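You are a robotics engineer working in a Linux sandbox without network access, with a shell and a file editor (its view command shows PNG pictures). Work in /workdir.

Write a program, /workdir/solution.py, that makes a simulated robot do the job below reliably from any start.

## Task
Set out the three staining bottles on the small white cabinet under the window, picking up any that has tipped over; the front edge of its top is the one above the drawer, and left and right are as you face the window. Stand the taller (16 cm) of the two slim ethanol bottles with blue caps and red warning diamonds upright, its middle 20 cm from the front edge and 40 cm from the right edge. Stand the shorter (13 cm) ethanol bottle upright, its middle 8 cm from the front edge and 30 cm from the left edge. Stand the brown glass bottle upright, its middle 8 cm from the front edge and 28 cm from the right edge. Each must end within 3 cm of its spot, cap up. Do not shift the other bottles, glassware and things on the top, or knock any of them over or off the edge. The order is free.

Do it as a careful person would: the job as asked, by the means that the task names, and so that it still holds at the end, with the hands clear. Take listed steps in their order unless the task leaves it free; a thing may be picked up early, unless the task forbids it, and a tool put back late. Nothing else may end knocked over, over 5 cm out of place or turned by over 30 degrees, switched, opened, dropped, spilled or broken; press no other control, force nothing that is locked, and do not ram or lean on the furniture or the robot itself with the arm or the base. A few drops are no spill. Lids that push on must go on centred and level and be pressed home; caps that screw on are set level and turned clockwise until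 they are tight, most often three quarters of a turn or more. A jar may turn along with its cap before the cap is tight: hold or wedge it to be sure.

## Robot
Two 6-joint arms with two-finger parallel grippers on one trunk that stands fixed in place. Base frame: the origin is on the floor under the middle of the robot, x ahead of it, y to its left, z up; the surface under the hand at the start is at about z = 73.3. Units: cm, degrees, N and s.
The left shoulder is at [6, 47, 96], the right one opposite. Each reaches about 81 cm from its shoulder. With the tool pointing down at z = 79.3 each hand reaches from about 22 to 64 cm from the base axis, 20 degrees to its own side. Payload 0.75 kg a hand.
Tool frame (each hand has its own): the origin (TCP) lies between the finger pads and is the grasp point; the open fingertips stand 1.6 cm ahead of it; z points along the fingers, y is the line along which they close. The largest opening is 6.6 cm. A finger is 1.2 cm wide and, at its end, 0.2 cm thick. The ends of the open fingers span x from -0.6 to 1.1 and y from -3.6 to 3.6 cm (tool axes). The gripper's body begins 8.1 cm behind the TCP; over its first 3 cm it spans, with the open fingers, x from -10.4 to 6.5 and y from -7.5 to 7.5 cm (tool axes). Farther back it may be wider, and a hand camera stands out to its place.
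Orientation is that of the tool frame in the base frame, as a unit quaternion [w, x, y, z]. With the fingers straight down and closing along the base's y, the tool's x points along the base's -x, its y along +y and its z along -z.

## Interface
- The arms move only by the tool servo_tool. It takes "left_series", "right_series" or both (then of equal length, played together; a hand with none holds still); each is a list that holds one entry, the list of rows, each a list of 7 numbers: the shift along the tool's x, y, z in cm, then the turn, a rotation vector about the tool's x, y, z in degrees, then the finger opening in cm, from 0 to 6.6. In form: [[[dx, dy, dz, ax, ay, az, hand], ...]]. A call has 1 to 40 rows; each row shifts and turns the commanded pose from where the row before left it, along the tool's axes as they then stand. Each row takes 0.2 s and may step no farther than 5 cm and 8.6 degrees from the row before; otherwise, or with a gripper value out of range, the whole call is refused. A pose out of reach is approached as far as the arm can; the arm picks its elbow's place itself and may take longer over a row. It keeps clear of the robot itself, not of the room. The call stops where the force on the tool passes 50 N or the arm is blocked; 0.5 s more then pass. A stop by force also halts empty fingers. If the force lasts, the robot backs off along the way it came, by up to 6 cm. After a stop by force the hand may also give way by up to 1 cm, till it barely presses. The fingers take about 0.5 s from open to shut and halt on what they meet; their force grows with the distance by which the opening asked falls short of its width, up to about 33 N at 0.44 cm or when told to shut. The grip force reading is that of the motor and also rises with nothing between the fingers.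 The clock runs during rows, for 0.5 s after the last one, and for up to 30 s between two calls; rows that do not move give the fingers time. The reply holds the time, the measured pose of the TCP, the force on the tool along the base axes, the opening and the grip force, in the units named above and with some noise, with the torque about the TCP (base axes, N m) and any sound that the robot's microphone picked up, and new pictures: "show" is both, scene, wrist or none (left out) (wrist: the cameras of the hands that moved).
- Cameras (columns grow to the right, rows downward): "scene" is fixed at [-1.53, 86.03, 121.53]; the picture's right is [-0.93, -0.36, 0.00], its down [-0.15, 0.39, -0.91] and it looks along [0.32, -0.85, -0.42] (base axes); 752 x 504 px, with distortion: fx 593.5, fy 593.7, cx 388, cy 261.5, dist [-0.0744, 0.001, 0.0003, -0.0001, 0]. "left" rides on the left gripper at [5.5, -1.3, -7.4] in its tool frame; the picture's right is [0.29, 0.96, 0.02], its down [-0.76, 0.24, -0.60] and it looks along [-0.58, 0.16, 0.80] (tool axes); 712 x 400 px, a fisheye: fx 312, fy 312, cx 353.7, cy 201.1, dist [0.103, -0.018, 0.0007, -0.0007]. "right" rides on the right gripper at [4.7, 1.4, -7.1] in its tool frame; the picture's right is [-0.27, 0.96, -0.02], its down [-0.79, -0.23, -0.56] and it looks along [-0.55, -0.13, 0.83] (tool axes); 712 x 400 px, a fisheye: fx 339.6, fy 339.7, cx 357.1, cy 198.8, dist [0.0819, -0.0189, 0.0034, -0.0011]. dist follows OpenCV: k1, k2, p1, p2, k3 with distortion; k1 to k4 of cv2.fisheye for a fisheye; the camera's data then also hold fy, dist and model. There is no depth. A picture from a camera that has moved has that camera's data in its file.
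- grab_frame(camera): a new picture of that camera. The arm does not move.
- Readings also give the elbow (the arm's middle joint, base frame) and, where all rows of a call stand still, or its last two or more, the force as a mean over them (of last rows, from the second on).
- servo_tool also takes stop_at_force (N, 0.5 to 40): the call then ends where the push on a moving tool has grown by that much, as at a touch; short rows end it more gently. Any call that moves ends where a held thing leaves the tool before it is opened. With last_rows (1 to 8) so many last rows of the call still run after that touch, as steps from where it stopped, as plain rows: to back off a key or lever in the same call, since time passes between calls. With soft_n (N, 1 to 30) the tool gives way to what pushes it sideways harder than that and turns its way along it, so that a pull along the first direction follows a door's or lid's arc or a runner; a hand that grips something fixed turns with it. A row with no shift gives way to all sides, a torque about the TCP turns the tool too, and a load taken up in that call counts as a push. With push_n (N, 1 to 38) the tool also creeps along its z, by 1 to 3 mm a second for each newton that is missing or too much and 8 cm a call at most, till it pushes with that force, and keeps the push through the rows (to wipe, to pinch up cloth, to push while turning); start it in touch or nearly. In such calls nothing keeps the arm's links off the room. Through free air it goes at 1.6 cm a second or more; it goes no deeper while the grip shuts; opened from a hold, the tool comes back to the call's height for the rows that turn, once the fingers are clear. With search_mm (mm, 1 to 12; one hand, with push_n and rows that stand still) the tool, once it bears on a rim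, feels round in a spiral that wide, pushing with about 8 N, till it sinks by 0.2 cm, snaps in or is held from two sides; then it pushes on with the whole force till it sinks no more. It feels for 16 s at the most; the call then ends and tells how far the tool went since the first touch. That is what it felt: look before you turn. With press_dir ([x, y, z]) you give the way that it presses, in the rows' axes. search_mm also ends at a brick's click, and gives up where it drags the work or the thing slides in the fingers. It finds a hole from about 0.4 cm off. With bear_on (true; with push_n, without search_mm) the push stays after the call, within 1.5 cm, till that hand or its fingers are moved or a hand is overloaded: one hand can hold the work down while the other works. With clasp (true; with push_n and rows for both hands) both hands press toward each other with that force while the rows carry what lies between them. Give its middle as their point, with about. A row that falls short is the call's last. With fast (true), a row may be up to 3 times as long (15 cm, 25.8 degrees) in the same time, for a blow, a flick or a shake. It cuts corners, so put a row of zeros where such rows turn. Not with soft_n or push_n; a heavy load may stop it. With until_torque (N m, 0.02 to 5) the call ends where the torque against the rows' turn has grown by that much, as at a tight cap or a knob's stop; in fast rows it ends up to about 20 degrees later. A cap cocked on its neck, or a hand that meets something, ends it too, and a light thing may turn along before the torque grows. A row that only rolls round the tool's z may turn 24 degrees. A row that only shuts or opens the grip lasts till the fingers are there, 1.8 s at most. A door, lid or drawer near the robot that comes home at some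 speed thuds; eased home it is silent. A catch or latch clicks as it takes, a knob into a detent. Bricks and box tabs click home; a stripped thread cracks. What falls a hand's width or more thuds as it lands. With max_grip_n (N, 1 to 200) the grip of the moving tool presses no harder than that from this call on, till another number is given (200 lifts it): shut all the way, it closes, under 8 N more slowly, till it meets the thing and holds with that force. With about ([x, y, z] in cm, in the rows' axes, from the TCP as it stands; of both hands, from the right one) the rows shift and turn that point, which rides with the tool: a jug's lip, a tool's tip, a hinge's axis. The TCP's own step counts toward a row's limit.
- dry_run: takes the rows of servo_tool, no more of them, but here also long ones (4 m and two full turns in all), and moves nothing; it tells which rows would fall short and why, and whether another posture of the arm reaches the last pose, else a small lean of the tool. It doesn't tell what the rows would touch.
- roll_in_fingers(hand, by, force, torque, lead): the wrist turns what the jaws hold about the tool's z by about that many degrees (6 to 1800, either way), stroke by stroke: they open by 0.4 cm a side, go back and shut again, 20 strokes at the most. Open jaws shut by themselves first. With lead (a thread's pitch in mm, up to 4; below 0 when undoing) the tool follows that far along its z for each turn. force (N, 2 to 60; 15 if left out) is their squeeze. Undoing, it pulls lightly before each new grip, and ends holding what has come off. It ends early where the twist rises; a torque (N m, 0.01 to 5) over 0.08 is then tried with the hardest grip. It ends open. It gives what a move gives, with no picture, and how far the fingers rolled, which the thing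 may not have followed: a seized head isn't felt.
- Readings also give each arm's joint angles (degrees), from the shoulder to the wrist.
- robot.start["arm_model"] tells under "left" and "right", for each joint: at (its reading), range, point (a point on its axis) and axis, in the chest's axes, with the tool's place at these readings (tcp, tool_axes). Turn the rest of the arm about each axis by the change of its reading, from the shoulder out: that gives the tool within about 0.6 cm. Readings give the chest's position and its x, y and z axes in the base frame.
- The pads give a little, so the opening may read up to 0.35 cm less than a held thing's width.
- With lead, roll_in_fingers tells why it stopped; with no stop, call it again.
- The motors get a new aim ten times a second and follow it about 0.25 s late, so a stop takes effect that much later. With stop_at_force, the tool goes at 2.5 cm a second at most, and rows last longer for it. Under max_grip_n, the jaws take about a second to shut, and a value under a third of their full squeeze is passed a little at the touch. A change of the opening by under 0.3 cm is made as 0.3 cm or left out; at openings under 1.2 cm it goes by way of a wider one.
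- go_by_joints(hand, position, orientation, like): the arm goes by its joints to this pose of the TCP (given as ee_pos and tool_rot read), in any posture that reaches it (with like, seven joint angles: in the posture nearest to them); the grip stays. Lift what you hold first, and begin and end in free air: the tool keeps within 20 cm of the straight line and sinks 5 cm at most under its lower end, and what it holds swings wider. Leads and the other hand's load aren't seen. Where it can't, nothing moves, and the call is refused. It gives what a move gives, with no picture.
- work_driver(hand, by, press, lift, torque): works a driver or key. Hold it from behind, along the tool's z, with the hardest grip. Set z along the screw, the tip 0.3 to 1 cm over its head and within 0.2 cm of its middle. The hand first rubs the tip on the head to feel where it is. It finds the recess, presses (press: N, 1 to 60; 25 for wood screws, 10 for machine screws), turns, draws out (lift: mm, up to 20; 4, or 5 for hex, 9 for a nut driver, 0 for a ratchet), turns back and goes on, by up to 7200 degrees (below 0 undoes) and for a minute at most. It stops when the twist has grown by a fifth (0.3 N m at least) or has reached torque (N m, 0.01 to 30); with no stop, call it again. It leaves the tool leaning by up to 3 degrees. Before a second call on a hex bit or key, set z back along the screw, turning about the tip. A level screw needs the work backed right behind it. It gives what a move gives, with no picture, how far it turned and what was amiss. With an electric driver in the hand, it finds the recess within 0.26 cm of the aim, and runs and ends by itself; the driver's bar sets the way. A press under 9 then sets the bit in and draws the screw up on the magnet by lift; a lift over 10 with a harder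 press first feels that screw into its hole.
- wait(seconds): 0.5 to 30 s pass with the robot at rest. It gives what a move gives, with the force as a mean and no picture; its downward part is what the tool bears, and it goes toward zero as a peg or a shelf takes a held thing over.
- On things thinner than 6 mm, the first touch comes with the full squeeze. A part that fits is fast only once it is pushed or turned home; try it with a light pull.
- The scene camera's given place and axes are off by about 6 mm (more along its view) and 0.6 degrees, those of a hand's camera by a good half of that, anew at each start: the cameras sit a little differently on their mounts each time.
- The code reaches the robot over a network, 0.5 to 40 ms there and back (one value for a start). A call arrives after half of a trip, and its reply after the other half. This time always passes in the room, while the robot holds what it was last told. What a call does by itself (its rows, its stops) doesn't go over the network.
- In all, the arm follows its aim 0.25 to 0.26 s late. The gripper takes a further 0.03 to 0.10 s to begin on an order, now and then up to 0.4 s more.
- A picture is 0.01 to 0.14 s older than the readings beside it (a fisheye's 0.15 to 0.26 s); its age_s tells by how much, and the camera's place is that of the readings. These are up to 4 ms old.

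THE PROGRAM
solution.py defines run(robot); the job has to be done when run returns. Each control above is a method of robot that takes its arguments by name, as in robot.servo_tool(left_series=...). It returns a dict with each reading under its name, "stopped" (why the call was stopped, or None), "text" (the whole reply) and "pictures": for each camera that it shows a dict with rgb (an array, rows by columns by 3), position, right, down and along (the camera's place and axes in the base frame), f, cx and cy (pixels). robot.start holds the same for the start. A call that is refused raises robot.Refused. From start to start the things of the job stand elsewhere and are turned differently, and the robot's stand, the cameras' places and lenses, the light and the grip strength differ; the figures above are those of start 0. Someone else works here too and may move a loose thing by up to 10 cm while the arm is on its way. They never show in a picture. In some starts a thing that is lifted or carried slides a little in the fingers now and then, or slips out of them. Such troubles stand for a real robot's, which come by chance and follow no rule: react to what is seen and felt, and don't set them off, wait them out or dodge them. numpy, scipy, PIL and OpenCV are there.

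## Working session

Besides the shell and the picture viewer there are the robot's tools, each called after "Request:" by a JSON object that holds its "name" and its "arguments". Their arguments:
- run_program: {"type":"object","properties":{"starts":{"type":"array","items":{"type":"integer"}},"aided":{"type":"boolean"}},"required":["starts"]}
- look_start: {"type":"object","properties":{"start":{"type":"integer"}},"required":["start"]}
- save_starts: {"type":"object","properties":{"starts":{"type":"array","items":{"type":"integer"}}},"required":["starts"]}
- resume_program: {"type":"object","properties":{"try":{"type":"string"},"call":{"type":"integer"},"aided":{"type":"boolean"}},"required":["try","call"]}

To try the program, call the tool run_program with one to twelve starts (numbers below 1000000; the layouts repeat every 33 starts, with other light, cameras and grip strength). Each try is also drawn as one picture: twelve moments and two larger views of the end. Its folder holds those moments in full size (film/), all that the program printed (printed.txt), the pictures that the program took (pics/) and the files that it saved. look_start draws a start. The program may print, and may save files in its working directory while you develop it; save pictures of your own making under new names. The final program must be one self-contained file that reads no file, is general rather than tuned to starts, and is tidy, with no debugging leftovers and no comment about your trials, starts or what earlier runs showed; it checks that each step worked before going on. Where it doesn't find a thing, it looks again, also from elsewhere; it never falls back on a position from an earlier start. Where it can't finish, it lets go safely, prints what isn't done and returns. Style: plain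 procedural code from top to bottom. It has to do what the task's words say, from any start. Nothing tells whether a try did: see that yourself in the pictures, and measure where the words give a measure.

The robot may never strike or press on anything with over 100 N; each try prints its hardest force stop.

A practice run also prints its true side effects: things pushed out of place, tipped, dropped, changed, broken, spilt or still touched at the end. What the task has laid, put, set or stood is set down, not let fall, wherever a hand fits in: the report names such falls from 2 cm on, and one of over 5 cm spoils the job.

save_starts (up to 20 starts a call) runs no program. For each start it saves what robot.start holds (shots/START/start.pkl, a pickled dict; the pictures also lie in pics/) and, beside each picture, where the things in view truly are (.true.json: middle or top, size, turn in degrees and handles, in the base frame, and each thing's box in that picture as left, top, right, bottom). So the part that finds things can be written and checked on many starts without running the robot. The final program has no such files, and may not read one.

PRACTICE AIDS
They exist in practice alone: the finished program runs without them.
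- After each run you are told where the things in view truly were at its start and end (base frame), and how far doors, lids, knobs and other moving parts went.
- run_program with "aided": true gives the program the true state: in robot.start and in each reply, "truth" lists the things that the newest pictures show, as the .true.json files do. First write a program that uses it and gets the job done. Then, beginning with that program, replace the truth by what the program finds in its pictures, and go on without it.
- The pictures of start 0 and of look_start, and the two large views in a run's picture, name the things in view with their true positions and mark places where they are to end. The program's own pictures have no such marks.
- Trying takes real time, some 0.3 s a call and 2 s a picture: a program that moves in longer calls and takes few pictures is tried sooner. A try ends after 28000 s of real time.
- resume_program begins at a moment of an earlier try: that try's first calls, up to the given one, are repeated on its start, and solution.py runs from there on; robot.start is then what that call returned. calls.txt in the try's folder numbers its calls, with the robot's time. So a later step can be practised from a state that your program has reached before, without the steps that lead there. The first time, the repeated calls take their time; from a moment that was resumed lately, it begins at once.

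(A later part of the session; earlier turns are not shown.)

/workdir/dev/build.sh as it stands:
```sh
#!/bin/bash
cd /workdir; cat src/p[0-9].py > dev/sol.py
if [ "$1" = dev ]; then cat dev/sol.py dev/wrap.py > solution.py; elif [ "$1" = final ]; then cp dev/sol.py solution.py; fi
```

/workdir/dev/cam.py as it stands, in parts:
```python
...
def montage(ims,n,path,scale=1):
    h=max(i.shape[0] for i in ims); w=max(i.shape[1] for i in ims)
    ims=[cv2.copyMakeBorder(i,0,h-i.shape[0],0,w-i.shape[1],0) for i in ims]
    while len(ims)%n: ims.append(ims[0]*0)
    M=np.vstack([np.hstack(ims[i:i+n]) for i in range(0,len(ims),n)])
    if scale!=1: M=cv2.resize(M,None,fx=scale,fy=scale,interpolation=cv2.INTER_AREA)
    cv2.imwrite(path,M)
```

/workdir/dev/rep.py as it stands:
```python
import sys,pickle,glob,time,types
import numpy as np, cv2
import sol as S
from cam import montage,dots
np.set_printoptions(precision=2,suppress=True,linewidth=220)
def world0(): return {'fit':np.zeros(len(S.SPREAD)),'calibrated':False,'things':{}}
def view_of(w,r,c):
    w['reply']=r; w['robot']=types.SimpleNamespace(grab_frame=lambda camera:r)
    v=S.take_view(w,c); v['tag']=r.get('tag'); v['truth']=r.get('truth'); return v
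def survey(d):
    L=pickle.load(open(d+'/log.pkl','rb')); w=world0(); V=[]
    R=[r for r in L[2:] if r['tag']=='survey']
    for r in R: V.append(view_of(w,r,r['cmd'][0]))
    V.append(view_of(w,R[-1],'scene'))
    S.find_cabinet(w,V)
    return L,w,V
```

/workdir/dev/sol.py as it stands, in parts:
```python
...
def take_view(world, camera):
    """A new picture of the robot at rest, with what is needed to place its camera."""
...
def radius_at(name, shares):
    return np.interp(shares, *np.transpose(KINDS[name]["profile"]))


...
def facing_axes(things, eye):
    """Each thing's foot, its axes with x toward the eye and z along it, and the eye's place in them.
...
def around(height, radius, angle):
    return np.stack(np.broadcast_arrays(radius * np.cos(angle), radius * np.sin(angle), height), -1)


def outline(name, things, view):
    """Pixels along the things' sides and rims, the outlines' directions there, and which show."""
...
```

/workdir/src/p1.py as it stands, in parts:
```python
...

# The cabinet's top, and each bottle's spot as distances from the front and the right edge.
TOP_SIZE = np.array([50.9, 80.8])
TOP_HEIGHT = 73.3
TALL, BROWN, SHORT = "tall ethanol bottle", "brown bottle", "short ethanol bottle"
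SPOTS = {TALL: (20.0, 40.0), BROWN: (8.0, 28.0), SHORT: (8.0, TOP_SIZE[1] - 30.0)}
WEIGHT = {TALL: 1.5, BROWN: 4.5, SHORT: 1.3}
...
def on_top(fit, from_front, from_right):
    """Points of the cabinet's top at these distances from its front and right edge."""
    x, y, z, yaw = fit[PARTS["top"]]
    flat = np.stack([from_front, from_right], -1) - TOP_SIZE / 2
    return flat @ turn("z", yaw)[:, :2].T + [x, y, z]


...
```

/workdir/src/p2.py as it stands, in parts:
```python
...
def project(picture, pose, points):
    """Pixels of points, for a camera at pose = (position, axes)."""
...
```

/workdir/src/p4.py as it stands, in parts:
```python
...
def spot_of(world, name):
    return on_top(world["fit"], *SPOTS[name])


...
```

```bash
cd /workdir && cat src/p5.py
```

```text
# ------------------------------------------------------------------------------------ motion

def send(world, hand, commands):
    """Commands an arm through these joint angles, a row each; True if nothing stopped it."""
    tcp, axes, _ = forward(hand, np.vstack([world["command"][hand], commands]))
    into_tool = np.swapaxes(axes[:-1], 1, 2)
    rows = np.column_stack([(into_tool @ np.diff(tcp, axis=0)[..., None])[..., 0],
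                            rotation_vector(into_tool @ axes[1:]),
                            np.full(len(commands), world["opening"][hand])])
    for first in range(0, len(rows), 40):
        world["reply"] = world["robot"].servo_tool(**{hand + "_series": [rows[first:first + 40].tolist()]})
        if world["reply"]["stopped"]:
            world["command"][hand] = read_joints(world, hand)
            return False
    world["command"][hand] = commands[-1]
    return True


def set_opening(world, hand, opening):
    world["opening"][hand] = float(np.clip(opening, 0, OPEN))
    return send(world, hand, [world["command"][hand]] * 2)


def friction_band(hand, joints, load):
    """How far the command must lie below and above each joint to move it, with a load in N."""
    tcp, axes, _ = forward(hand, joints)
    reach = np.linalg.norm((tcp - 10 * axes[..., 2] - SHOULDER[hand])[:, :2], axis=1)
    low, high = np.tile(FRICTION[:, None], (1, len(joints), 1))
    low[:, 1] = -0.06 * np.maximum(reach - 25, 0) - 0.004 * load * reach
    high[:, 1] -= 0.002 * load * reach
    return low, high


def follow(world, hand, path, pace, load=0.0):
    """Moves an arm through true joint angles at about pace cm a row, ahead of its friction."""
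    path = np.vstack([read_joints(world, hand), path - joint_errors(world["fit"], hand, path)])
    path = np.vstack([*np.linspace(path[:-1], path[1:], 30, False, axis=1), path[-1:]])
    low, high = friction_band(hand, path, load)
    lead = world["command"][hand] - path[0]
    low, high = low + np.minimum(lead - low[0], 0), high + np.maximum(lead - high[0], 0)
    commands = path + lead
    for i in range(1, len(path)):
        lead = np.clip(lead + 8 * (path[i] - path[i - 1]), low[i], high[i])
        commands[i] = path[i] + lead
    tcp, axes, _ = forward(hand, commands)
    steps = [np.linalg.norm(np.diff(tcp, axis=0), axis=1), abs(np.diff(commands, axis=0)).max(1) / 3,
             np.linalg.norm(rotation_vector(np.swapaxes(axes[:-1], 1, 2) @ axes[1:]), axis=1) / 2]
    progress = np.r_[0, np.cumsum(np.max(steps, 0))]
    shares = np.linspace(0, 1, int(progress[-1] / pace) + 3)[1:]
    eased = progress[-1] * (shares + np.sin(shares * np.pi / 2) ** 2) / 2
    return send(world, hand, np.stack([np.interp(eased, progress, joint) for joint in commands.T], 1))


def settle(world, hand, joints, load=0.0):
    """Corrects the arm until its TCP has come to where these joint angles put it."""
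    for _ in range(4):
        if np.linalg.norm(tool_pose(world, hand)[0] - forward(hand, joints)[0]) < 0.2:
            break
        if not follow(world, hand, joints, SLOW, load):
            return False
    return True


def shifted(hand, joints, shift):
    tcp, axes, _ = forward(hand, joints)
    return inverse(hand, tcp + shift, axes)


def withdraw(world, hand):
    """Opens the fingers gently, rises straight up until clear of everything, and parks the hand."""
    if world["opening"][hand] < OPEN:
        set_opening(world, hand, world["reply"][hand + "_width"] + 0.7)
        set_opening(world, hand, OPEN)
    tcp, axes = tool_pose(world, hand)
    rise = np.arange(1, max(top_height(world) + CLEAR_HEIGHT - tcp[2], 9))
    path = inverse(hand, tcp + rise[:, None] * UP, axes, slack=2)
    path = np.clip(np.unwrap(path, period=360, axis=0), -174, 174)
    follow(world, hand, path[:6], SLOW)
    follow(world, hand, np.vstack([path[6:], lookout_joints(hand, PARK)]), FAST)


# ----------------------------------------------------------------------------------- the job

def look_from(world, lookouts):
    """Pictures from each hand at these lookouts, and from the scene camera with both hands parked."""
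    views = []
    for hand in HANDS:
        for lookout in lookouts:
            follow(world, hand, lookout_joints(hand, lookout), FAST)
            views.append(take_view(world, hand))
    return views + [take_view(world, "scene")]


def survey(world):
    """Finds the cabinet and the things on it, looking from more places if something is missing."""
    views = []
    for lookouts in (LOOKOUTS, MORE_LOOKOUTS):
        new = look_from(world, lookouts)
        views += new
        if world["calibrated"]:
            register(world, new, (10, 6, 4))
        else:
            find_cabinet(world, views)
        if world["calibrated"]:
            for view in views:
                describe(world, view)
            find_things(world, views)
            if len(world["things"]) == len(KINDS):
                break
    world["last views"] = {view["camera"]: view for view in views}


def things_stayed(world, hand):
    """Whether the two cameras that stood still since the survey show all things where they were."""
    before, now = [], []
    for camera in ("scene", OTHER[hand]):
        old, new = world["last views"][camera], take_view(world, camera)
        describe(world, new)
        before.append(dict(old, free=old["free"] * cv2.erode(new["free"], np.ones((15, 15)))))
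        now.append(dict(before[-1], edges=new["edges"]))
    return all(edge_score(name, thing[None], now, BLURS[1]) > 0.4 * edge_score(name, thing[None], before, BLURS[1]) - 0.03
               for name, thing in world["things"].items())


def look_closely(world, hand, name, thing, shift, lean):
    """The bottle's pose as its hand's camera shows it, given how far it may be off; None if not seen."""
    view = dict(take_view(world, hand), detail=3)
    describe(world, view)
    tcp, axes = tool_pose(world, hand)
    axis = axis_of(thing)
    beyond = (thing[END] - tcp) @ axis
    leans = np.array([np.cross(axes[:, 1], axis), axes[:, 1]]) * np.radians(lean)[:, None]
    changes = [change(end=step) for step in shift * np.eye(3)] + [change(beyond * step, step) for step in leans]
    found = refine(name, thing, np.array(changes), [view], CLOSE_BLURS)[0]
    return found if edge_score(name, found[None], [view], BLURS[1]) > 0.25 else None


def take_hold(world, move):
    """Comes up to a bottle, centres the fingers on it by eye and grips it.

    Returns how far the bottle stood from the plan, or None if it has moved away or isn't held."""
    name, hand, thing, legs = move["name"], move["hand"], move["thing"], move["legs"]
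    share = move["held at"] / thing[HEIGHT]
    if not (follow(world, hand, legs[TO_READY], FAST) and things_stayed(world, hand)
            and follow(world, hand, legs[TO_NEAR, 1:], 2 * SLOW)):
        return None
    for path, allowed in ((legs[TO_GRIP, 1:], 2.0), (legs[TO_GRIP, -1:], 1.2)):
        expected = along_axis(thing, share)
        thing = look_closely(world, hand, name, thing, allowed / 3, (1.5, 2.0))
        if thing is None or np.linalg.norm(along_axis(thing, share) - expected) > allowed:
            return None
        shift = along_axis(thing, share) - along_axis(move["thing"], share)
        path = shifted(hand, path, shift)
        if not (follow(world, hand, path, SLOW) and settle(world, hand, path[-1])):
            return None
    width = grip_width(name, thing)
    set_opening(world, hand, width + 0.5)
    set_opening(world, hand, 0)
    return shift if -0.9 < world["reply"][hand + "_width"] - width < 0.3 else None


def is_holding(world, hand):
    return world["opening"][hand] == 0 and world["reply"][hand + "_width"] > 1.5


def carry(world, move, shift):
    """Lifts the bottle a little and brings it over its goal; if the arm is stopped, back over its start."""
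    hand, legs, load = move["hand"], move["legs"], WEIGHT[move["name"]]
    lift = shifted(hand, legs[LIFT, 1:], shift)
    path = legs[CARRY, 1:].reshape(-1, 6)
    path = shifted(hand, path, np.linspace(shift, 0, len(path)))
    if not (follow(world, hand, lift, SLOW / 2, load) and settle(world, hand, lift[-1], load)):
        return False
    if is_holding(world, hand) and not follow(world, hand, path, 1.5 * SLOW, load):
        if is_holding(world, hand):
            reached = np.linalg.norm(path - true_joints(world, hand), axis=1).argmin()
            follow(world, hand, np.vstack([path[reached::-1], lift[-1]]), SLOW, load)
        return False
    return is_holding(world, hand)


def straighten(world, move):
    """Sees how the bottle sits in the fingers now, and brings it upright just over its goal."""
    name, hand, thing = move["name"], move["hand"], move["thing"]
    tcp, axes = tool_pose(world, hand)
    axis = axes @ forward(hand, move["legs"][LOWER, 0])[1].T @ UP
    end = tcp + axes @ PAD_CENTRE + axis * (thing[HEIGHT] - move["held at"])
    expected = change(end, axis, thing[HEIGHT], thing[WIDTH])
    for held in (look_closely(world, hand, name, expected, 0.5, (8.0, 2.5)), expected):
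        if held is not None:
            upright = rotation(np.degrees(np.cross(axis_of(held), UP)))
            goal = move["feet"][-1, -1] + 1.0 * UP + upright @ (tcp - along_axis(held, 0))
            joints = inverse(hand, goal, upright @ axes)
            if joint_margin(joints).min() > -2 and abs(joints - true_joints(world, hand)).max() < 60:
                return settle(world, hand, joints, WEIGHT[name])
    return False


def set_down(world, hand, load):
    """Lowers the hand in small steps until what it holds bears on something."""
    heights = [tool_pose(world, hand)[0][2]]
    while is_holding(world, hand) and len(heights) < 16 and (len(heights) < 4 or heights[-3] - heights[-1] > 0.22):
        follow(world, hand, shifted(hand, true_joints(world, hand), -0.4 * UP), SLOW / 2, load)
        heights.append(tool_pose(world, hand)[0][2])


def move_bottle(world, move):
    shift = take_hold(world, move)
    if shift is not None:
        if carry(world, move, shift) and move["aim"] != "open space":
            straighten(world, move)
        set_down(world, move["hand"], WEIGHT[move["name"]])
    withdraw(world, move["hand"])


def is_in_place(world, name):
    thing = world["things"].get(name)
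    return (thing is not None and not is_lying(thing)
            and np.linalg.norm(along_axis(thing, 0) - spot_of(world, name)) < NEAR_ENOUGH)


def run(robot):
    world = {"robot": robot, "reply": robot.start, "fit": np.zeros(len(SPREAD)), "calibrated": False,
             "things": {}, "opening": dict.fromkeys(HANDS, OPEN), "random": np.random.default_rng(0)}
    world["command"] = {hand: read_joints(world, hand) for hand in HANDS}
    follow(world, "left", lookout_joints("left", PARK), FAST)
    survey(world)
    idle_rounds = 0
    for _ in range(MOST_ROUNDS):
        to_do = [name for name in SPOTS if not is_in_place(world, name)]
        if not to_do or idle_rounds == 2:
            break
        move = choose_move(world, [name for name in to_do if name in world["things"]])
        idle_rounds = 0 if move else idle_rounds + 1
        if move:
            move_bottle(world, move)
        survey(world)
    for name in SPOTS:
        if name not in world["things"]:
            print(f"Not done: the {name} was not found.")
        elif not is_in_place(world, name):
            print(f"Not done: the {name} does not stand on its spot.")
```

```bash
cd /workdir && ls runs/008_start0 runs/008_start5 && cat runs/008_start5/trace.txt | cut -c1-170
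```

```text
runs/008_start0:
calls.txt
film
film.png
log.pkl
pics
printed.txt
solution.py
trace.txt

runs/008_start5:
calls.txt
film
film.png
log.pkl
pics
printed.txt
solution.py
trace.txt
   2.2  l z 105.66 err [ 0.13 -0.06 -0.34] lead [ 0.  -0.9  0.4  0.4  0.2  0.2] w 6.6 
  32.0 SURVEY top [56.71 -0.04 73.57 -2.29] missing set()
  32.0     tall ethanol bottle uv [10.31 15.9 ] foot 1.9 [ 0.    0.    0.94 15.35  4.14]
  32.0     brown bottle uv [32.4  21.65] foot 0.1 [ 0.    0.    1.   14.76  6.12]
  32.0     short ethanol bottle uv [12.56 58.47] foot 0.1 [ 0.    0.    0.94 12.39  4.16]
  32.0 plan tall ethanol bottle right spot cost 1.3 clear 1.2 pitch 64 held 9.7 off 0.0
  54.3 move_bottle/take_hold r z 26.75 err [-0.12  0.13 -0.04] lead [-0.2  0.7  0.1 -0.3 -0.2  0.1] w 6.6 
  56.5 -> things_stayed True
  58.4 move_bottle/take_hold r z 17.88 err [-0.09  0.33  0.09] lead [-0.2  0.7 -0.5 -0.3 -0.4 -0.4] w 6.6 
  59.4 CLOSE take_hold tall ethanol bottle ('end', [0.21, 0.01, -0.58], 'axis', [0.5, -0.5, -0.0])
  62.4 move_bottle/take_hold r z 11.25 err [0.08 0.25 0.09] lead [-0.1  0.4 -0.2 -0.1 -0.5 -0.4] w 6.6 
  63.4 take_hold/settle r z 11.12 err [ 0.    0.17 -0.05] lead [-0.4 -1.   0.7 -0.1 -0.5 -0.3] w 6.6 
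  64.4 CLOSE take_hold tall ethanol bottle ('end', [-0.0, -0.21, 0.5], 'axis', [-0.4, -0.7, -0.0])
  65.6 move_bottle/take_hold r z 11.41 err [-0.17 -0.01 -0.26] lead [-0.4 -1.3  0.6 -0.3  0.1  0.2] w 6.6 
  66.5 take_hold/settle r z 11.68 err [-0.06 -0.01  0.02] lead [-0.3 -1.3 -0.5 -0.2 -0.4 -0. ] w 6.6 
  67.7 opening 4.6 w 4.6 F 0.0 z 11.77 
  68.8 opening 0.0 w 3.96 F 27.4 z 11.79 
  68.8 -> take_hold [ 0.2  -0.08 -0.08]
  71.0 move_bottle/carry r z 14.34 err [-0.16 -0.01 -0.31] lead [-0.3 -1.7  0.1 -0.2 -0.   0.1] w 3.96 
  71.9 carry/settle r z 14.80 err [0.21 0.02 0.15] lead [-0.2 -1.6 -0.2  0.1 -0.2 -0.4] w 3.96 
  73.1 carry/settle r z 14.78 err [ 0.04 -0.01  0.13] lead [-0.1 -0.6  0.5 -0.2  0.2 -0. ] w 3.96 
  78.0 move_bottle/carry r z 11.54 err [-0.01  0.12 -0.15] lead [ 0.   0.2  0.   1.1 -0.1 -0.9] w 3.96 
  78.0 -> carry True
  79.1 CLOSE straighten tall ethanol bottle ('end', [-0.02, 0.11, -0.0], 'axis', [-0.8, -1.0, -0.0])
  80.7 straighten/settle r z 10.62 err [-0.12  0.06 -0.28] lead [-0.3  0.2  0.7  0.7  0.3 -0.7] w 3.96 
  82.0 straighten/settle r z 10.51 err [-0.01 -0.1  -0.38] lead [-0.2 -2.1  0.9  1.4  0.2 -1.3] w 3.96 
  83.0 straighten/settle r z 10.80 err [-0.1   0.11 -0.09] lead [ 0.  -2.4  0.9  1.   0.1 -0.9] w 3.96 
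  83.0 -> straighten True
  85.1 move_bottle/set_down r z 10.10 err [-0.16 -0.08 -0.3 ] lead [ 0.   0.3  0.1  1.4 -0.  -1.2] w 3.96 
  86.1 move_bottle/set_down r z 10.08 err [0.19 0.13 0.38] lead [ 0.   0.5 -0.   1.3  0.  -1.2] w 3.96 
  87.0 move_bottle/set_down r z 10.03 err [0.21 0.14 0.34] lead [ 0.   0.5 -0.   0.8  0.1 -1. ] w 3.96 
  88.8 opening 4.7 w 4.66 F 0.0 z 10.10 
  90.0 opening 6.6 w 6.56 F 0.0 z 10.06 
  92.7 move_bottle/withdraw r z 15.94 err [ 0.03  0.08 -0.12] lead [-0.1 -2.2 -0.   0.6  0.3 -0.5] w 6.56 
  97.7 move_bottle/withdraw r z 32.21 err [-0.04  0.14 -0.21] lead [-0.1 -0.8  0.4 -0.3  0.3  0.3] w 6.56 
 128.4 SURVEY top [56.71 -0.04 73.57 -2.29] missing set()
 128.4     tall ethanol bottle uv [19.9  40.08] foot 0.0 [ 0.    0.    0.94 15.33  4.14]
 128.4     brown bottle uv [32.45 21.59] foot 0.1 [ 0.    0.    1.   14.73  6.16]
 128.4     short ethanol bottle uv [12.59 58.47] foot 0.0 [ 0.    0.    0.94 12.39  4.13]
 128.4 plan brown bottle right spot cost 0.5 clear 3.1 pitch 70 held 13.8 off 0.0
 147.3 move_bottle/take_hold r z 29.69 err [ 0.03  0.13 -0.03] lead [ 0.1  0.4  0.1 -0.9 -0.4  1.1] w 6.56 
 149.5 -> things_stayed True
 151.6 move_bottle/take_hold r z 20.81 err [0.09 0.17 0.09] lead [-0.3  0.3 -0.  -0.3 -0.6  0.5] w 6.56 
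 152.6 CLOSE take_hold brown bottle ('end', [-0.36, 0.14, 1.11], 'axis', [2.8, 0.6, -0.1])
 156.2 move_bottle/take_hold r z 15.00 err [ 0.04  0.08 -0.17] lead [-0.2  0.5 -0.4 -0.2 -0.1  0.1] w 6.56 
 157.3 CLOSE take_hold brown bottle ('end', [0.42, -0.18, -0.94], 'axis', [-1.4, -1.1, 0.1])
 158.6 move_bottle/take_hold r z 14.20 err [ 0.05  0.05 -0.04] lead [-0.2  0.5 -0.  -1.1  0.4  0.8] w 6.56 
 159.8 opening 3.5 w 3.56 F 0.1 z 14.29 
 160.9 opening 0.0 w 2.94 F 28.1 z 14.29 
 160.9 -> take_hold [ 0.04 -0.02  0.17]
 163.9 move_bottle/carry r z 15.72 err [-0.17  0.1  -0.31] lead [-0.  -3.1  0.6 -0.9 -0.2  0.3] w 2.94 
 164.9 carry/settle r z 16.05 err [0.02 0.04 0.01] lead [-0.2 -3.1  0.7 -1.1  0.1  0.4] w 2.94 
 169.2 move_bottle/carry r z 15.39 err [-0.   -0.15 -0.37] lead [ 0.3 -2.4  0.4  0.1  0.5  0.4] w 2.94 
 169.2 -> carry True
 170.3 CLOSE straighten brown bottle ('end', [-0.01, 0.1, 0.04], 'axis', [0.4, 2.3, -0.1])
 171.9 straighten/settle r z 15.16 err [0.02 0.12 0.23] lead [ 0.3 -0.5  0.8 -0.5 -0.3  0.7] w 2.94 
 172.8 straighten/settle r z 14.75 err [ 0.01  0.02 -0.17] lead [ 0.3 -0.   0.7 -0.3 -0.1  0.3] w 2.94 
 172.8 -> straighten True
 174.0 move_bottle/set_down r z 14.26 err [-0.06  0.   -0.09] lead [ 0.2  0.   0.4 -0.3 -0.4  0.3] w 2.94 
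 174.9 move_bottle/set_down r z 14.23 err [0.11 0.14 0.37] lead [ 0.2  0.4  0.2  0.3 -0.6  0.9] w 2.94 
 175.9 move_bottle/set_down r z 14.25 err [0.12 0.18 0.42] lead [ 0.2  0.7 -0.2  0.3 -0.6  1.1] w 2.94 
 177.0 opening 3.6 w 3.64 F 0.1 z 13.92 
 178.2 opening 6.6 w 6.6 F 0.2 z 13.87 
 180.5 move_bottle/withdraw r z 19.48 err [ 0.01  0.04 -0.4 ] lead [ 0.2 -1.9 -0.3  0.2  0.2  0.1] w 6.6 
 185.3 move_bottle/withdraw r z 32.39 err [-0.06  0.14 -0.04] lead [-0.3 -0.8  0.3 -0.   0.4 -0.1] w 6.6 
 215.5 SURVEY top [56.71 -0.04 73.57 -2.29] missing set()
 215.5     tall ethanol bottle uv [19.89 40.09] foot 0.0 [ 0.    0.    0.94 15.35  4.14]
 215.5     brown bottle uv [ 8.21 28.53] foot 0.1 [ 0.    0.    0.94 14.82  6.1 ]
 215.5     short ethanol bottle uv [12.58 58.48] foot 0.0 [ 0.    0.    0.94 12.41  4.15]
 215.5 plan short ethanol bottle left spot cost 0.2 clear 3.3 pitch 6 held 7.7 off 0.0
 231.8 move_bottle/take_hold l z 25.67 err [-0.35 -0.27  0.21] lead [-0.1  1.  -0.5  0.1 -0.5  0.3] w 6.6 
 234.0 -> things_stayed True
 236.5 move_bottle/take_hold l z 16.33 err [-0.14 -0.02 -0.12] lead [-0.2  0.9 -0.8  0.4 -0.1 -0.4] w 6.6 
 237.5 CLOSE take_hold short ethanol bottle ('end', [-0.05, 0.03, 0.2], 'axis', [-0.8, 0.8, -0.0])
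 240.3 move_bottle/take_hold l z 8.02 err [-0.23 -0.18 -0.16] lead [ 0.   0.7  0.3  0.2 -0.2  0.3] w 6.6 
 241.4 take_hold/settle l z 8.01 err [-0.13  0.06 -0.17] lead [ 0.1 -0.6 -0.5  0.6  0.  -0.4] w 6.6 
 242.4 take_hold/settle l z 8.11 err [ 0.07  0.01 -0.07] lead [-0.3 -1.5 -0.4  0.7 -0.2 -0.8] w 6.6 
 243.4 CLOSE take_hold short ethanol bottle ('end', [-0.17, 0.08, -0.55], 'axis', [-1.0, 0.2, -0.0])
 245.0 move_bottle/take_hold l z 7.66 err [-0.03 -0.06  0.03] lead [-0.   0.8  0.1  0.2  0.1 -0.1] w 6.6 
 246.1 opening 4.6 w 4.6 F 0.0 z 7.57 
 247.3 opening 0.0 w 3.92 F 27.5 z 7.56 
 247.3 -> take_hold [-0.08  0.03 -0.35]
 249.8 move_bottle/carry l z 9.17 err [-0.18  0.06 -0.26] lead [ 0.1 -1.8 -0.6  0.4  0.1 -0.4] w 3.92 
 250.8 carry/settle l z 9.31 err [-0.01 -0.02 -0.12] lead [-0.3 -2.  -0.4  0.8 -0.4 -0.8] w 3.92 
 253.1 move_bottle/carry l z 9.86 err [-0.12 -0.03  0.11] lead [-0.1  0.6 -0.4  0.1 -0.2  0. ] w 3.92 
 253.1 -> carry True
 254.2 CLOSE straighten short ethanol bottle ('end', [-0.17, 0.16, 0.1], 'axis', [-2.9, 2.6, -0.1])
 255.7 straighten/settle l z 8.81 err [-0.12  0.06 -0.03] lead [ 0.1  0.6 -0.5  0.2 -0.  -0.3] w 3.92 
 255.7 -> straighten True
 257.1 move_bottle/set_down l z 8.46 err [0.04 0.01 0.05] lead [ 0.1  0.8  0.2  0.   0.1 -0.2] w 3.92 
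 258.2 move_bottle/set_down l z 8.03 err [ 0.02 -0.01 -0.03] lead [ 0.1  0.8  0.4 -0.  -0.1  0. ] w 3.92 
 259.2 move_bottle/set_down l z 8.04 err [ 0.07 -0.07  0.41] lead [ 0.1  1.2  0.6 -0.1 -0.5  0.2] w 3.92 
 260.1 move_bottle/set_down l z 8.00 err [ 0.06 -0.05  0.36] lead [ 0.1  1.6  0.6 -0.2 -0.7  0.2] w 3.92 
 261.3 opening 4.6 w 4.6 F 0.1 z 7.28 
 262.4 opening 6.6 w 6.6 F 0.0 z 7.01 
 265.0 move_bottle/withdraw l z 12.67 err [-0.1   0.11 -0.35] lead [ 0.1 -1.7 -0.8  0.3  0.4 -0.2] w 6.6 
 268.3 move_bottle/withdraw l z 32.15 err [-0.11  0.17 -0.28] lead [-0.2 -0.6  0.1  0.6  0.2 -0.7] w 6.6 
 298.9 SURVEY top [56.71 -0.04 73.57 -2.29] missing set()
 298.9     tall ethanol bottle uv [19.89 40.09] foot 0.1 [ 0.    0.    0.94 15.29  4.08]
 298.9     brown bottle uv [ 8.2  28.53] foot 0.1 [ 0.    0.    0.94 14.81  6.11]
 298.9     short ethanol bottle uv [ 7.68 50.89] foot 0.0 [ 0.    0.    0.94 12.43  4.15]
```

```bash
cd /workdir && cat dev/t_close.py; cat dev/t_plan.py; cat dev/common.py
```

```text
from t_plan import *
import os
S.JOINT_PLAY[:]=[.3,.3,.3,.8,.8,1.5]
ims=[]
for d in sys.argv[1:]:
    L,w,V=survey('../runs/'+d)
    for v in V: S.describe(w,v)
    S.find_things(w,V)
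    for n in S.SPOTS:
        t=w['things'][n]
        for tag,sd in (('pre',.6),('shut',.4)):
            R=[r for r in L[1:] if r['tag']==n.split()[0]+' '+tag]
            if not R: continue
            r=R[-1]; h=r['cmd'][0]; v=view_of(w,r,h); v['detail']=3; S.describe(w,v)
            ch=[S.change(end=e*sd) for e in np.eye(3)]+[S.change(axis=np.cross(e,S.axis_of(t))*.03) for e in np.eye(3)]
            t1,sc=S.refine(n,t,np.array(ch),[v],S.CLOSE_BLURS); p,A=S.tool_pose(w,h); a=S.axis_of(t1); o=t1[:3]-p; o=o-a*(o@a)
            print(d,n[:5],tag,'move',t1[:3]-t[:3],'turn %.1f'%np.degrees(np.arccos(a@S.axis_of(t))),'in tool',o@A,'edge %.2f'%S.edge_score(n,t1[None],[v],2.)[0]); t=t1
            if tag=='shut':
                im=np.clip(v['picture']['rgb'][:,:,::-1]*1.5,0,255).astype('u1').copy(); px,_,sh=S.outline(n,t[None],v); dots(im,px[sh]); ims.append(im[:,130:560])
montage(ims,3,'../view/a.jpg',1)
from rep import *
from common import *
NM={'reagent bottle':S.BROWN,'powder jar cap':'lid','powder jar':'jar','glass beaker':'beaker'}
def name_of(t):
    H=t['size'][2]; return {**NM,'ethanol bottle':S.TALL if H>14.5 else S.SHORT,'conical flask':'large flask' if H>17 else 'small flask','media bottle':('large' if H>20 else 'small')+' media bottle'}.get(t['name'])
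def things_of(T):
    out={}
    for t in T:
        if 'centre' not in t or len(t.get('size',[]))<3 or not name_of(t): continue
        a=S.turn('z',(t['yaw']+180)%180-90)[:,0] if t['tilt']>45 else S.UP
        out[name_of(t)]=S.change(t['centre']+a*t['size'][2]/2,a,t['size'][2],t['size'][1]*(.95 if 'rea' in t['name'] else 1))
    return out
def world_of(s):
    T=truth(s); top=[t for t in T if 'top' in t][0]; w=world0(); w['fit'][:4]=[*top['top'],top['yaw']+90]; w['things']=things_of(T); w['random']=np.random.default_rng(0)
    w['reply']={h+'_joint angles':np.insert(S.lookout_joints(h,S.PARK)*[-S.SIDE[h],1,1,-S.SIDE[h],1,-S.SIDE[h]],2,0) for h in S.HANDS}
    return w
def brief(p):
    c=p['choice']; J=p['legs']
    return '%s %s>%s c%.1f cl%.1f p%d sw%d hop%.1f q3 %d q5 %d'%(p['name'][:5],p['hand'][0],p['aim'][:4],p['cost'],p['clearance'],c['pitch'],c['swing'],max(c['hop'],c['first hop'],c['second hop']),J[...,2].min(),J[...,4].min())
def solve(w,s):
    o=[]; t=time.time(); ly=S.is_lying(w['things'][S.TALL])
    for k in range(6):
        todo=[n for n in S.SPOTS if S.is_lying(w['things'][n]) or np.linalg.norm((w['things'][n][:3]-S.spot_of(w,n))[:2])>2]
        if not todo: break
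        p=S.choose_move(w,todo)
        if p is None: o.append('NONE'); break
        o.append(brief(p) if p['cost']>1.3 else '%s %s %.1f'%(p['name'][:5],p['hand'][0],p['cost'])); th=p['thing']; a=p['frames'][-1,-1,:,2]; w['things'][p['name']]=S.change(p['feet'][-1,-1]+a*th[6],a,*th[6:])
    print(s,'L' if ly else 'S','%.0fs'%(time.time()-t),' | '.join(o),flush=True)
if __name__=='__main__':
  for s in eval(sys.argv[1]):
    if s not in (8,4,50,41): solve(world_of(s),s)
import json, pickle, glob, os
import numpy as np, cv2
def starts():
    return sorted(int(os.path.basename(p)) for p in glob.glob('/workdir/shots/*') if os.path.exists(p+'/start.pkl'))
def load(s):
    return pickle.load(open(f'/workdir/shots/{s}/start.pkl','rb'))
def truth(s):
    out=[]
    for c in ('scene','left','right'):
        for t in json.load(open(f'/workdir/shots/{s}/pics/000_{c}.true.json'))['things']:
            t={k:v for k,v in t.items() if k!='box'}
            if t not in out: out.append(t)
    return out
```

```bash
cd /workdir && cat dev/rep.py | head -60; grep CLOSE runs/008_start0/trace.txt
```

```text
import sys,pickle,glob,time,types
import numpy as np, cv2
import sol as S
from cam import montage,dots
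np.set_printoptions(precision=2,suppress=True,linewidth=220)
def world0(): return {'fit':np.zeros(len(S.SPREAD)),'calibrated':False,'things':{}}
def view_of(w,r,c):
    w['reply']=r; w['robot']=types.SimpleNamespace(grab_frame=lambda camera:r)
    v=S.take_view(w,c); v['tag']=r.get('tag'); v['truth']=r.get('truth'); return v
def survey(d):
    L=pickle.load(open(d+'/log.pkl','rb')); w=world0(); V=[]
    R=[r for r in L[2:] if r['tag']=='survey']
    for r in R: V.append(view_of(w,r,r['cmd'][0]))
    V.append(view_of(w,R[-1],'scene'))
    S.find_cabinet(w,V)
    return L,w,V
  55.7 CLOSE take_hold tall ethanol bottle ('end', [0.15, 0.02, 0.08], 'axis', [-0.0, 0.2, -0.1])
  60.8 CLOSE take_hold tall ethanol bottle ('end', [-0.59, -0.02, -0.01], 'axis', [0.0, -0.0, -0.1])
  83.2 CLOSE straighten tall ethanol bottle ('end', [-1.04, -0.43, 0.69], 'axis', [-9.7, -3.9, -0.9])
 154.4 CLOSE take_hold brown bottle ('end', [-0.09, -0.09, 0.39], 'axis', [-0.1, 0.4, -0.0])
 158.2 CLOSE take_hold brown bottle ('end', [0.19, 0.06, -0.22], 'axis', [2.1, -0.5, -0.0])
 171.1 CLOSE straighten brown bottle ('end', [-1.02, -0.24, -1.21], 'axis', [-14.0, 5.5, -1.8])
 239.5 CLOSE take_hold short ethanol bottle ('end', [-0.04, -0.0, 0.15], 'axis', [0.2, -0.2, -0.0])
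 243.2 CLOSE take_hold short ethanol bottle ('end', [0.04, -0.05, -0.01], 'axis', [0.5, -0.4, -0.0])
 257.0 CLOSE straighten short ethanol bottle ('end', [-0.03, 0.21, -0.44], 'axis', [0.1, 2.0, -0.0])
```

```bash
cd /workdir/dev && cat cam.py | grep -A14 "def montage" ; cat > lg.py <<'EOF'
import sys,pickle,glob,time,types,os
import numpy as np, cv2
import sol as S
from cam import montage,dots
np.set_printoptions(precision=2,suppress=True,linewidth=220)
def load(run):
    L=pickle.load(open(glob.glob('/workdir/runs/'+run)[0]+'/log.pkl','rb')); return L
def world(L,fit=None):
    return {'fit':(L['surveys'][0]['fit'] if fit is None else fit).copy(),'calibrated':True,'things':{},'white':dict(L['white'] or {})}
def view(w,rec):
    cam=rec['cam']; r=rec['reply']; pic=dict(r['pictures'][cam],rgb=cv2.imdecode(rec['png'],1))
    w['robot']=types.SimpleNamespace(wait=lambda seconds:r,grab_frame=lambda camera:{'pictures':{cam:pic}})
    return S.take_view(w,cam)
def show(v,gain=1.4): return np.clip(v['picture']['rgb'][:,:,::-1]*gain,0,255).astype('u1').copy()
def draw(im,n,t,v,col):
    px,_,sh=S.outline(n,t[None],v)
    for p in px[sh]: cv2.circle(im,(int(round(p[0])),int(round(p[1]))),1,col,-1)
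EOF
cat > v_close.py <<'EOF'
from lg import *
ims=[]
for a in sys.argv[1:]:
    run,ks=a.split(':'); L=load(run)
    for k in eval('['+ks+']'):
        c=L['close'][k]; rec=L['views'][c['view']]; w=world(L,rec['fit']); v=dict(view(w,rec),detail=3); im=show(v)
        draw(im,c['name'],c['before'],v,(0,0,255))
        if c['after'] is not None: draw(im,c['name'],c['after'],v,(0,255,0))
        cv2.putText(im,'%s %d %s'%(run,k,c['tag']),(5,15),0,.5,(0,255,255)); ims.append(im)
montage(ims,2,'../view/a.jpg',1)
EOF
export OMP_NUM_THREADS=1; python v_close.py 008_start0:2,5,4 008_start5:3
```

```text
def montage(ims,n,path,scale=1):
    h=max(i.shape[0] for i in ims); w=max(i.shape[1] for i in ims)
    ims=[cv2.copyMakeBorder(i,0,h-i.shape[0],0,w-i.shape[1],0) for i in ims]
    while len(ims)%n: ims.append(ims[0]*0)
    M=np.vstack([np.hstack(ims[i:i+n]) for i in range(0,len(ims),n)])
    if scale!=1: M=cv2.resize(M,None,fx=scale,fy=scale,interpolation=cv2.INTER_AREA)
    cv2.imwrite(path,M)
```

View /workdir/view/a.jpg

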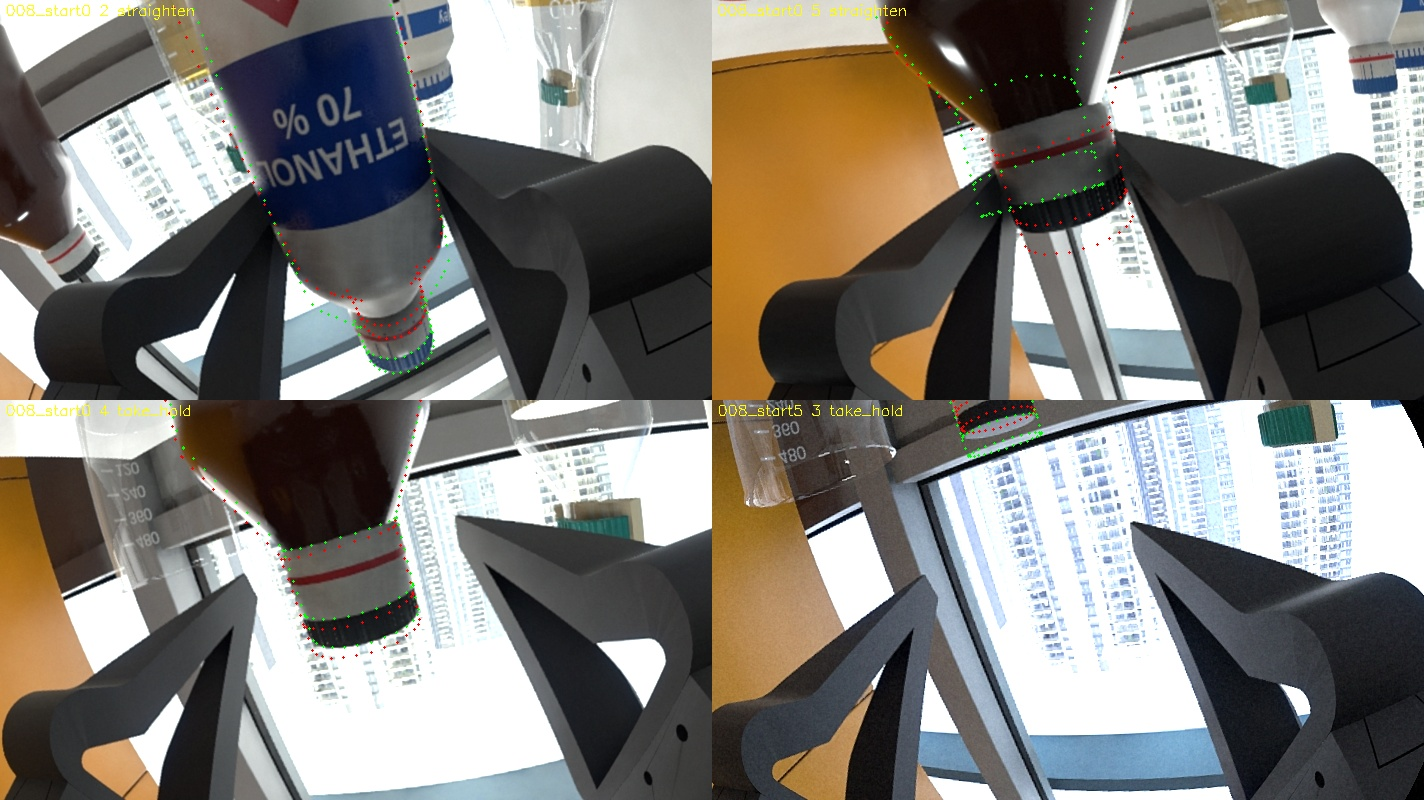

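```bash
cd /workdir && sed -n 1,40p runs/008_start0/trace.txt | cut -c1-150; python - <<'EOF'
import pickle,numpy as np
np.set_printoptions(precision=2,suppress=True,linewidth=200)
for r in ('008_start0','008_start5'):
    L=pickle.load(open(f'/workdir/runs/{r}/log.pkl','rb'))
    for c in L['calls']:
        if 'set_down' in c['tag'] or 'straighten' in c['tag']:
            h=c['hand']; print(r[-1],c['tag'][-8:],c['reply'][h+'_ee_pos'][2],c['reply'][h+'_wrist_force'],c['reply'][h+'_ft_torque'])
EOF
```

```text
   2.1  l z 105.75 err [ 0.21 -0.13 -0.25] lead [ 0.1 -0.7  0.4  0.3  0.1  0.5] w 6.59 
  31.2 SURVEY top [53.25  5.98 73.14  5.69] missing set()
  31.2     tall ethanol bottle uv [20.06 16.38] foot 2.3 [ 1.    0.1   0.   15.87  4.4 ]
  31.2     brown bottle uv [31.04 23.45] foot 0.1 [ 0.    0.    1.   15.47  6.21]
  31.2     short ethanol bottle uv [11.94 58.62] foot 0.1 [ 0.    0.    1.   13.01  4.37]
  31.2 plan tall ethanol bottle right spot cost 1.1 clear 1.6 pitch 89 held 10.4 off 0.0
  50.5 move_bottle/take_hold r z 19.92 err [-0.16  0.09  0.07] lead [-0.1  0.9 -0.8 -0.4 -0.2  0.3] w 6.59 
  52.6 -> things_stayed True
  54.6 move_bottle/take_hold r z 10.75 err [-0.03  0.18 -0.1 ] lead [ 0.2  0.4 -0.2 -0.4 -0.7  0.4] w 6.59 
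  55.7 CLOSE take_hold tall ethanol bottle ('end', [0.15, 0.02, 0.08], 'axis', [-0.0, 0.2, -0.1])
  58.4 move_bottle/take_hold r z 2.41 err [ 0.01  0.34 -0.07] lead [ 0.1  0.2  0.1 -0.5 -0.6  0.2] w 6.59 
  59.7 take_hold/settle r z 2.38 err [ 0.1   0.08 -0.1 ] lead [-0.1 -2.1  0.9 -0.7 -0.7  0.4] w 6.59 
  60.8 CLOSE take_hold tall ethanol bottle ('end', [-0.59, -0.02, -0.01], 'axis', [0.0, -0.0, -0.1])
  62.1 move_bottle/take_hold r z 2.29 err [ 0.07 -0.02 -0.2 ] lead [ 0.1 -2.3  1.  -0.3 -0.5  0.2] w 6.59 
  63.0 take_hold/settle r z 2.37 err [-0.4   0.04 -0.11] lead [-0.3 -2.3  0.7 -0.2 -0.2 -0.1] w 6.59 
  64.2 take_hold/settle r z 2.69 err [0.01 0.03 0.21] lead [-0.1 -1.9 -0.1 -0.6 -0.9  0.1] w 6.59 
  65.3 take_hold/settle r z 2.54 err [0.17 0.06 0.06] lead [ 0.2 -1.4  0.4 -0.6 -0.5 -0.2] w 6.59 
  66.4 opening 4.9 w 4.89 F 0.1 z 2.48 
  68.1 opening 0.0 w 4.05 F 32.6 z 2.58 
  68.1 -> take_hold [-0.44 -0.02  0.09]
  70.7 move_bottle/carry r z 4.18 err [-0.   -0.06 -0.1 ] lead [-0.1 -2.3 -0.1 -0.5 -0.2  0.3] w 4.05 
  82.2 move_bottle/carry r z 12.53 err [0.17 0.02 0.12] lead [-0.   0.   0.6 -0.8  0.3  0.8] w 3.97 
  82.2 -> carry True
  83.2 CLOSE straighten tall ethanol bottle ('end', [-1.04, -0.43, 0.69], 'axis', [-9.7, -3.9, -0.9])
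  85.5 straighten/settle r z 10.91 err [ 0.2  -0.22  0.07] lead [ 0.1 -2.1  0.4  0.1 -0.1  0.1] w 3.94 
  86.7 straighten/settle r z 11.27 err [0.1  0.11 0.42] lead [ 0.2  0.2 -0.2 -0.4  0.5  0.6] w 3.94 
  87.8 straighten/settle r z 11.00 err [0.02 0.07 0.16] lead [ 0.2  0.5  0.6 -0.5  0.4  0.7] w 3.94 
  87.8 -> straighten True
  88.9 move_bottle/set_down r z 11.04 err [0.1  0.04 0.44] lead [ 0.2  0.7 -0.2 -0.6  0.2  0.9] w 3.94 
  89.8 move_bottle/set_down r z 10.92 err [-0.03  0.13  0.27] lead [ 0.1  0.9 -0.2 -0.8  0.2  1.2] w 3.94 
  90.8 move_bottle/set_down r z 10.91 err [0.08 0.17 0.39] lead [ 0.1  1.  -0.1 -0.9  0.3  1.6] w 3.94 
  92.2 opening 4.6 w 4.64 F 0.1 z 10.63 
  93.3 opening 6.6 w 6.59 F 0.1 z 10.44 
  95.8 move_bottle/withdraw r z 16.29 err [-0.04  0.19 -0.15] lead [ 0.1 -2.2  0.7  0.4  0.2 -0.1] w 6.59 
 101.4 move_bottle/withdraw r z 32.65 err [-0.2  -0.01 -0.2 ] lead [-0.  -0.2  0.2 -0.2  0.3  0.1] w 6.59 
 131.4 SURVEY top [53.25  5.98 73.14  5.69] missing set()
 131.4     tall ethanol bottle uv [19.41 40.24] foot 0.1 [ 0.    0.    1.   16.11  4.3 ]
 131.4     brown bottle uv [31.04 23.45] foot 0.1 [ 0.    0.    1.   15.48  6.22]
 131.4     short ethanol bottle uv [11.95 58.62] foot 0.1 [ 0.    0.    0.94 13.01  4.37]
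 131.4 plan brown bottle right spot cost 0.4 clear 4.4 pitch 71 held 14.4 off 0.0
0 n/settle 84.49 [3.1, 9.6, -10.6] [0.09, -0.34, -0.16]
0 n/settle 84.79 [-8.3, -16.4, 8.2] [-0.02, 0.06, -0.07]
0 n/settle 84.47 [-0.2, -1.1, 4.5] [-0.12, 0.29, 0.2]
0 set_down 84.48 [-8.2, -15.8, 8.6] [-0.09, 0.33, 0.15]
0 set_down 84.46 [-7.7, -15.9, 10.4] [-0.17, 0.3, 0.18]
0 set_down 84.46 [-8.3, -16.3, 11.7] [-0.21, 0.37, 0.14]
0 n/settle 89.82 [-1.6, 0.3, -12.7] [-0.27, -0.33, -0.23]
0 n/settle 90.36 [7.4, 21.7, -11.2] [-0.23, -0.06, -0.26]
0 set_down 89.68 [-0.9, -1.6, 0.8] [-0.02, -0.02, -0.1]
0 set_down 89.29 [0.3, 4.0, 2.5] [-0.19, -0.09, -0.33]
0 set_down 89.18 [0.4, 3.7, 4.3] [-0.23, -0.05, -0.35]
0 set_down 89.18 [0.2, 2.6, 6.8] [-0.26, -0.04, -0.31]
0 n/settle 82.95 [-10.0, 12.9, -1.0] [-0.35, -0.15, 0.01]
0 set_down 82.65 [1.9, -1.3, 3.5] [0.28, 0.08, -0.05]
0 set_down 82.22 [2.7, -1.9, 5.0] [0.36, 0.2, -0.02]
0 set_down 81.91 [4.1, -3.3, 4.8] [0.3, 0.28, 0.04]
0 set_down 81.67 [-1.3, 1.9, 8.5] [0.26, 0.36, 0.1]
0 set_down 81.65 [-0.1, -1.1, 12.0] [0.26, 0.47, 0.06]
5 n/settle 83.2 [-6.1, -2.8, 3.7] [-0.13, -0.2, -0.36]
5 n/settle 83.15 [9.4, 8.9, -8.4] [-0.27, -0.24, -0.24]
5 n/settle 83.37 [18.7, 11.9, -11.7] [-0.08, 0.03, 0.12]
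5 set_down 82.71 [-14.0, -10.5, 6.3] [-0.08, -0.03, -0.04]
5 set_down 82.67 [-14.4, -11.4, 6.5] [-0.12, -0.03, 0.0]
5 set_down 82.67 [-16.3, -12.3, 8.9] [-0.22, 0.01, -0.01]
5 n/settle 88.85 [1.6, 6.6, -1.4] [-0.16, -0.11, -0.38]
5 n/settle 88.46 [0.7, 4.0, 0.2] [-0.09, -0.03, -0.27]
5 set_down 87.9 [-1.9, -6.1, 2.2] [-0.09, 0.06, -0.17]
5 set_down 87.89 [-4.4, -15.1, 8.7] [0.01, 0.4, 0.15]
5 set_down 87.9 [-5.5, -11.3, 9.0] [-0.43, 0.04, -0.38]
5 n/settle 82.47 [-13.5, 13.4, -0.1] [-0.15, -0.29, -0.02]
5 set_down 82.08 [2.7, -2.7, 3.4] [0.15, 0.26, 0.0]
5 set_down 81.7 [3.8, -2.5, 7.0] [0.25, 0.32, 0.01]
5 set_down 81.68 [2.5, -1.0, 10.4] [0.28, 0.38, 0.03]
5 set_down 81.67 [3.4, -2.5, 15.1] [0.54, 0.27, 0.0]
```

```bash
cd /workdir && python - <<'EOF'
import re
def sub(f,a,b):
    s=open(f).read(); assert s.count(a)==1,(f,a,s.count(a)); open(f,'w').write(s.replace(a,b))
sub('src/p1.py','''# The cabinet's top, and each bottle's spot as distances from the front and the right edge.
TOP_SIZE = np.array([50.9, 80.8])
''','''# The cabinet's top, whose white outline shows a little beyond its edges, and each bottle's spot
# as distances from the front and the right edge.
DEPTH, BREADTH, RIM = 50.0, 80.0, 0.42
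TOP_SIZE = np.array([DEPTH, BREADTH]) + 2 * RIM
''')
sub('src/p1.py','SHORT: (8.0, TOP_SIZE[1] - 30.0)}','SHORT: (8.0, BREADTH - 30.0)}')
sub('src/p4.py','return on_top(world["fit"], *SPOTS[name])','return on_top(world["fit"], *np.add(SPOTS[name], RIM))')
EOF
cat >> dev/lg.py <<'EOF'
def sub(f,a,b):
    f='/workdir/'+f; s=open(f).read(); assert s.count(a)==1,(f,a,s.count(a)); open(f,'w').write(s.replace(a,b))
EOF
cat > dev/ed.py <<'EOF'
def sub(f,a,b):
    f='/workdir/'+f; s=open(f).read(); assert s.count(a)==1,(f,a,s.count(a)); open(f,'w').write(s.replace(a,b))
def func(f,name,new):
    import re
    f='/workdir/'+f; s=open(f).read(); m=re.search(r'^def '+name+r'\(.*?(?=^\n\n|\Z)',s,re.S|re.M); assert m,name
    open(f,'w').write(s[:m.start()]+new.strip('\n')+'\n'+s[m.end():])
EOF
dev/build.sh; cd dev; cat > t_ring.py <<'EOF'
# unrolled look at the bottles in close-ups: profile and ring heights
from lg import *
ims=[]
for run,ks in (('008_start0',(0,1,4,6,7)),('008_start5',(0,1,2,4,5))):
    L=load(run)
    for k in ks:
        c=L['close'][k]; rec=L['views'][c['view']]; w=world(L,rec['fit']); v=view(w,rec); t=c['after']; n=c['name']
        foot,axes,eye=S.facing_axes(t[None],v['pose'][0])
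        h=np.linspace(1.03,.4,380)[:,None]; a=np.linspace(-1.5,1.5,120)[None]
        P=foot[0]+S.around(h,S.radius_at(n,h),a)@axes[0]
        im=cv2.remap(show(v,1.8),S.project(v['picture'],v['pose'],P).astype('f4'),None,1)
        for y in np.arange(.45,1.01,.05): r=int((1.03-y)/.63*379); cv2.line(im,(0,r),(8,r),(0,255,0)); cv2.putText(im,'%d'%round(y*100),(9,r+3),0,.3,(0,255,0))
        cv2.putText(im,n[:5],(50,370),0,.4,(0,255,255)); ims.append(im)
montage(ims,10,'../view/a.jpg',1)
EOF
export OMP_NUM_THREADS=1; python t_ring.py
```

```text
(no output)
```

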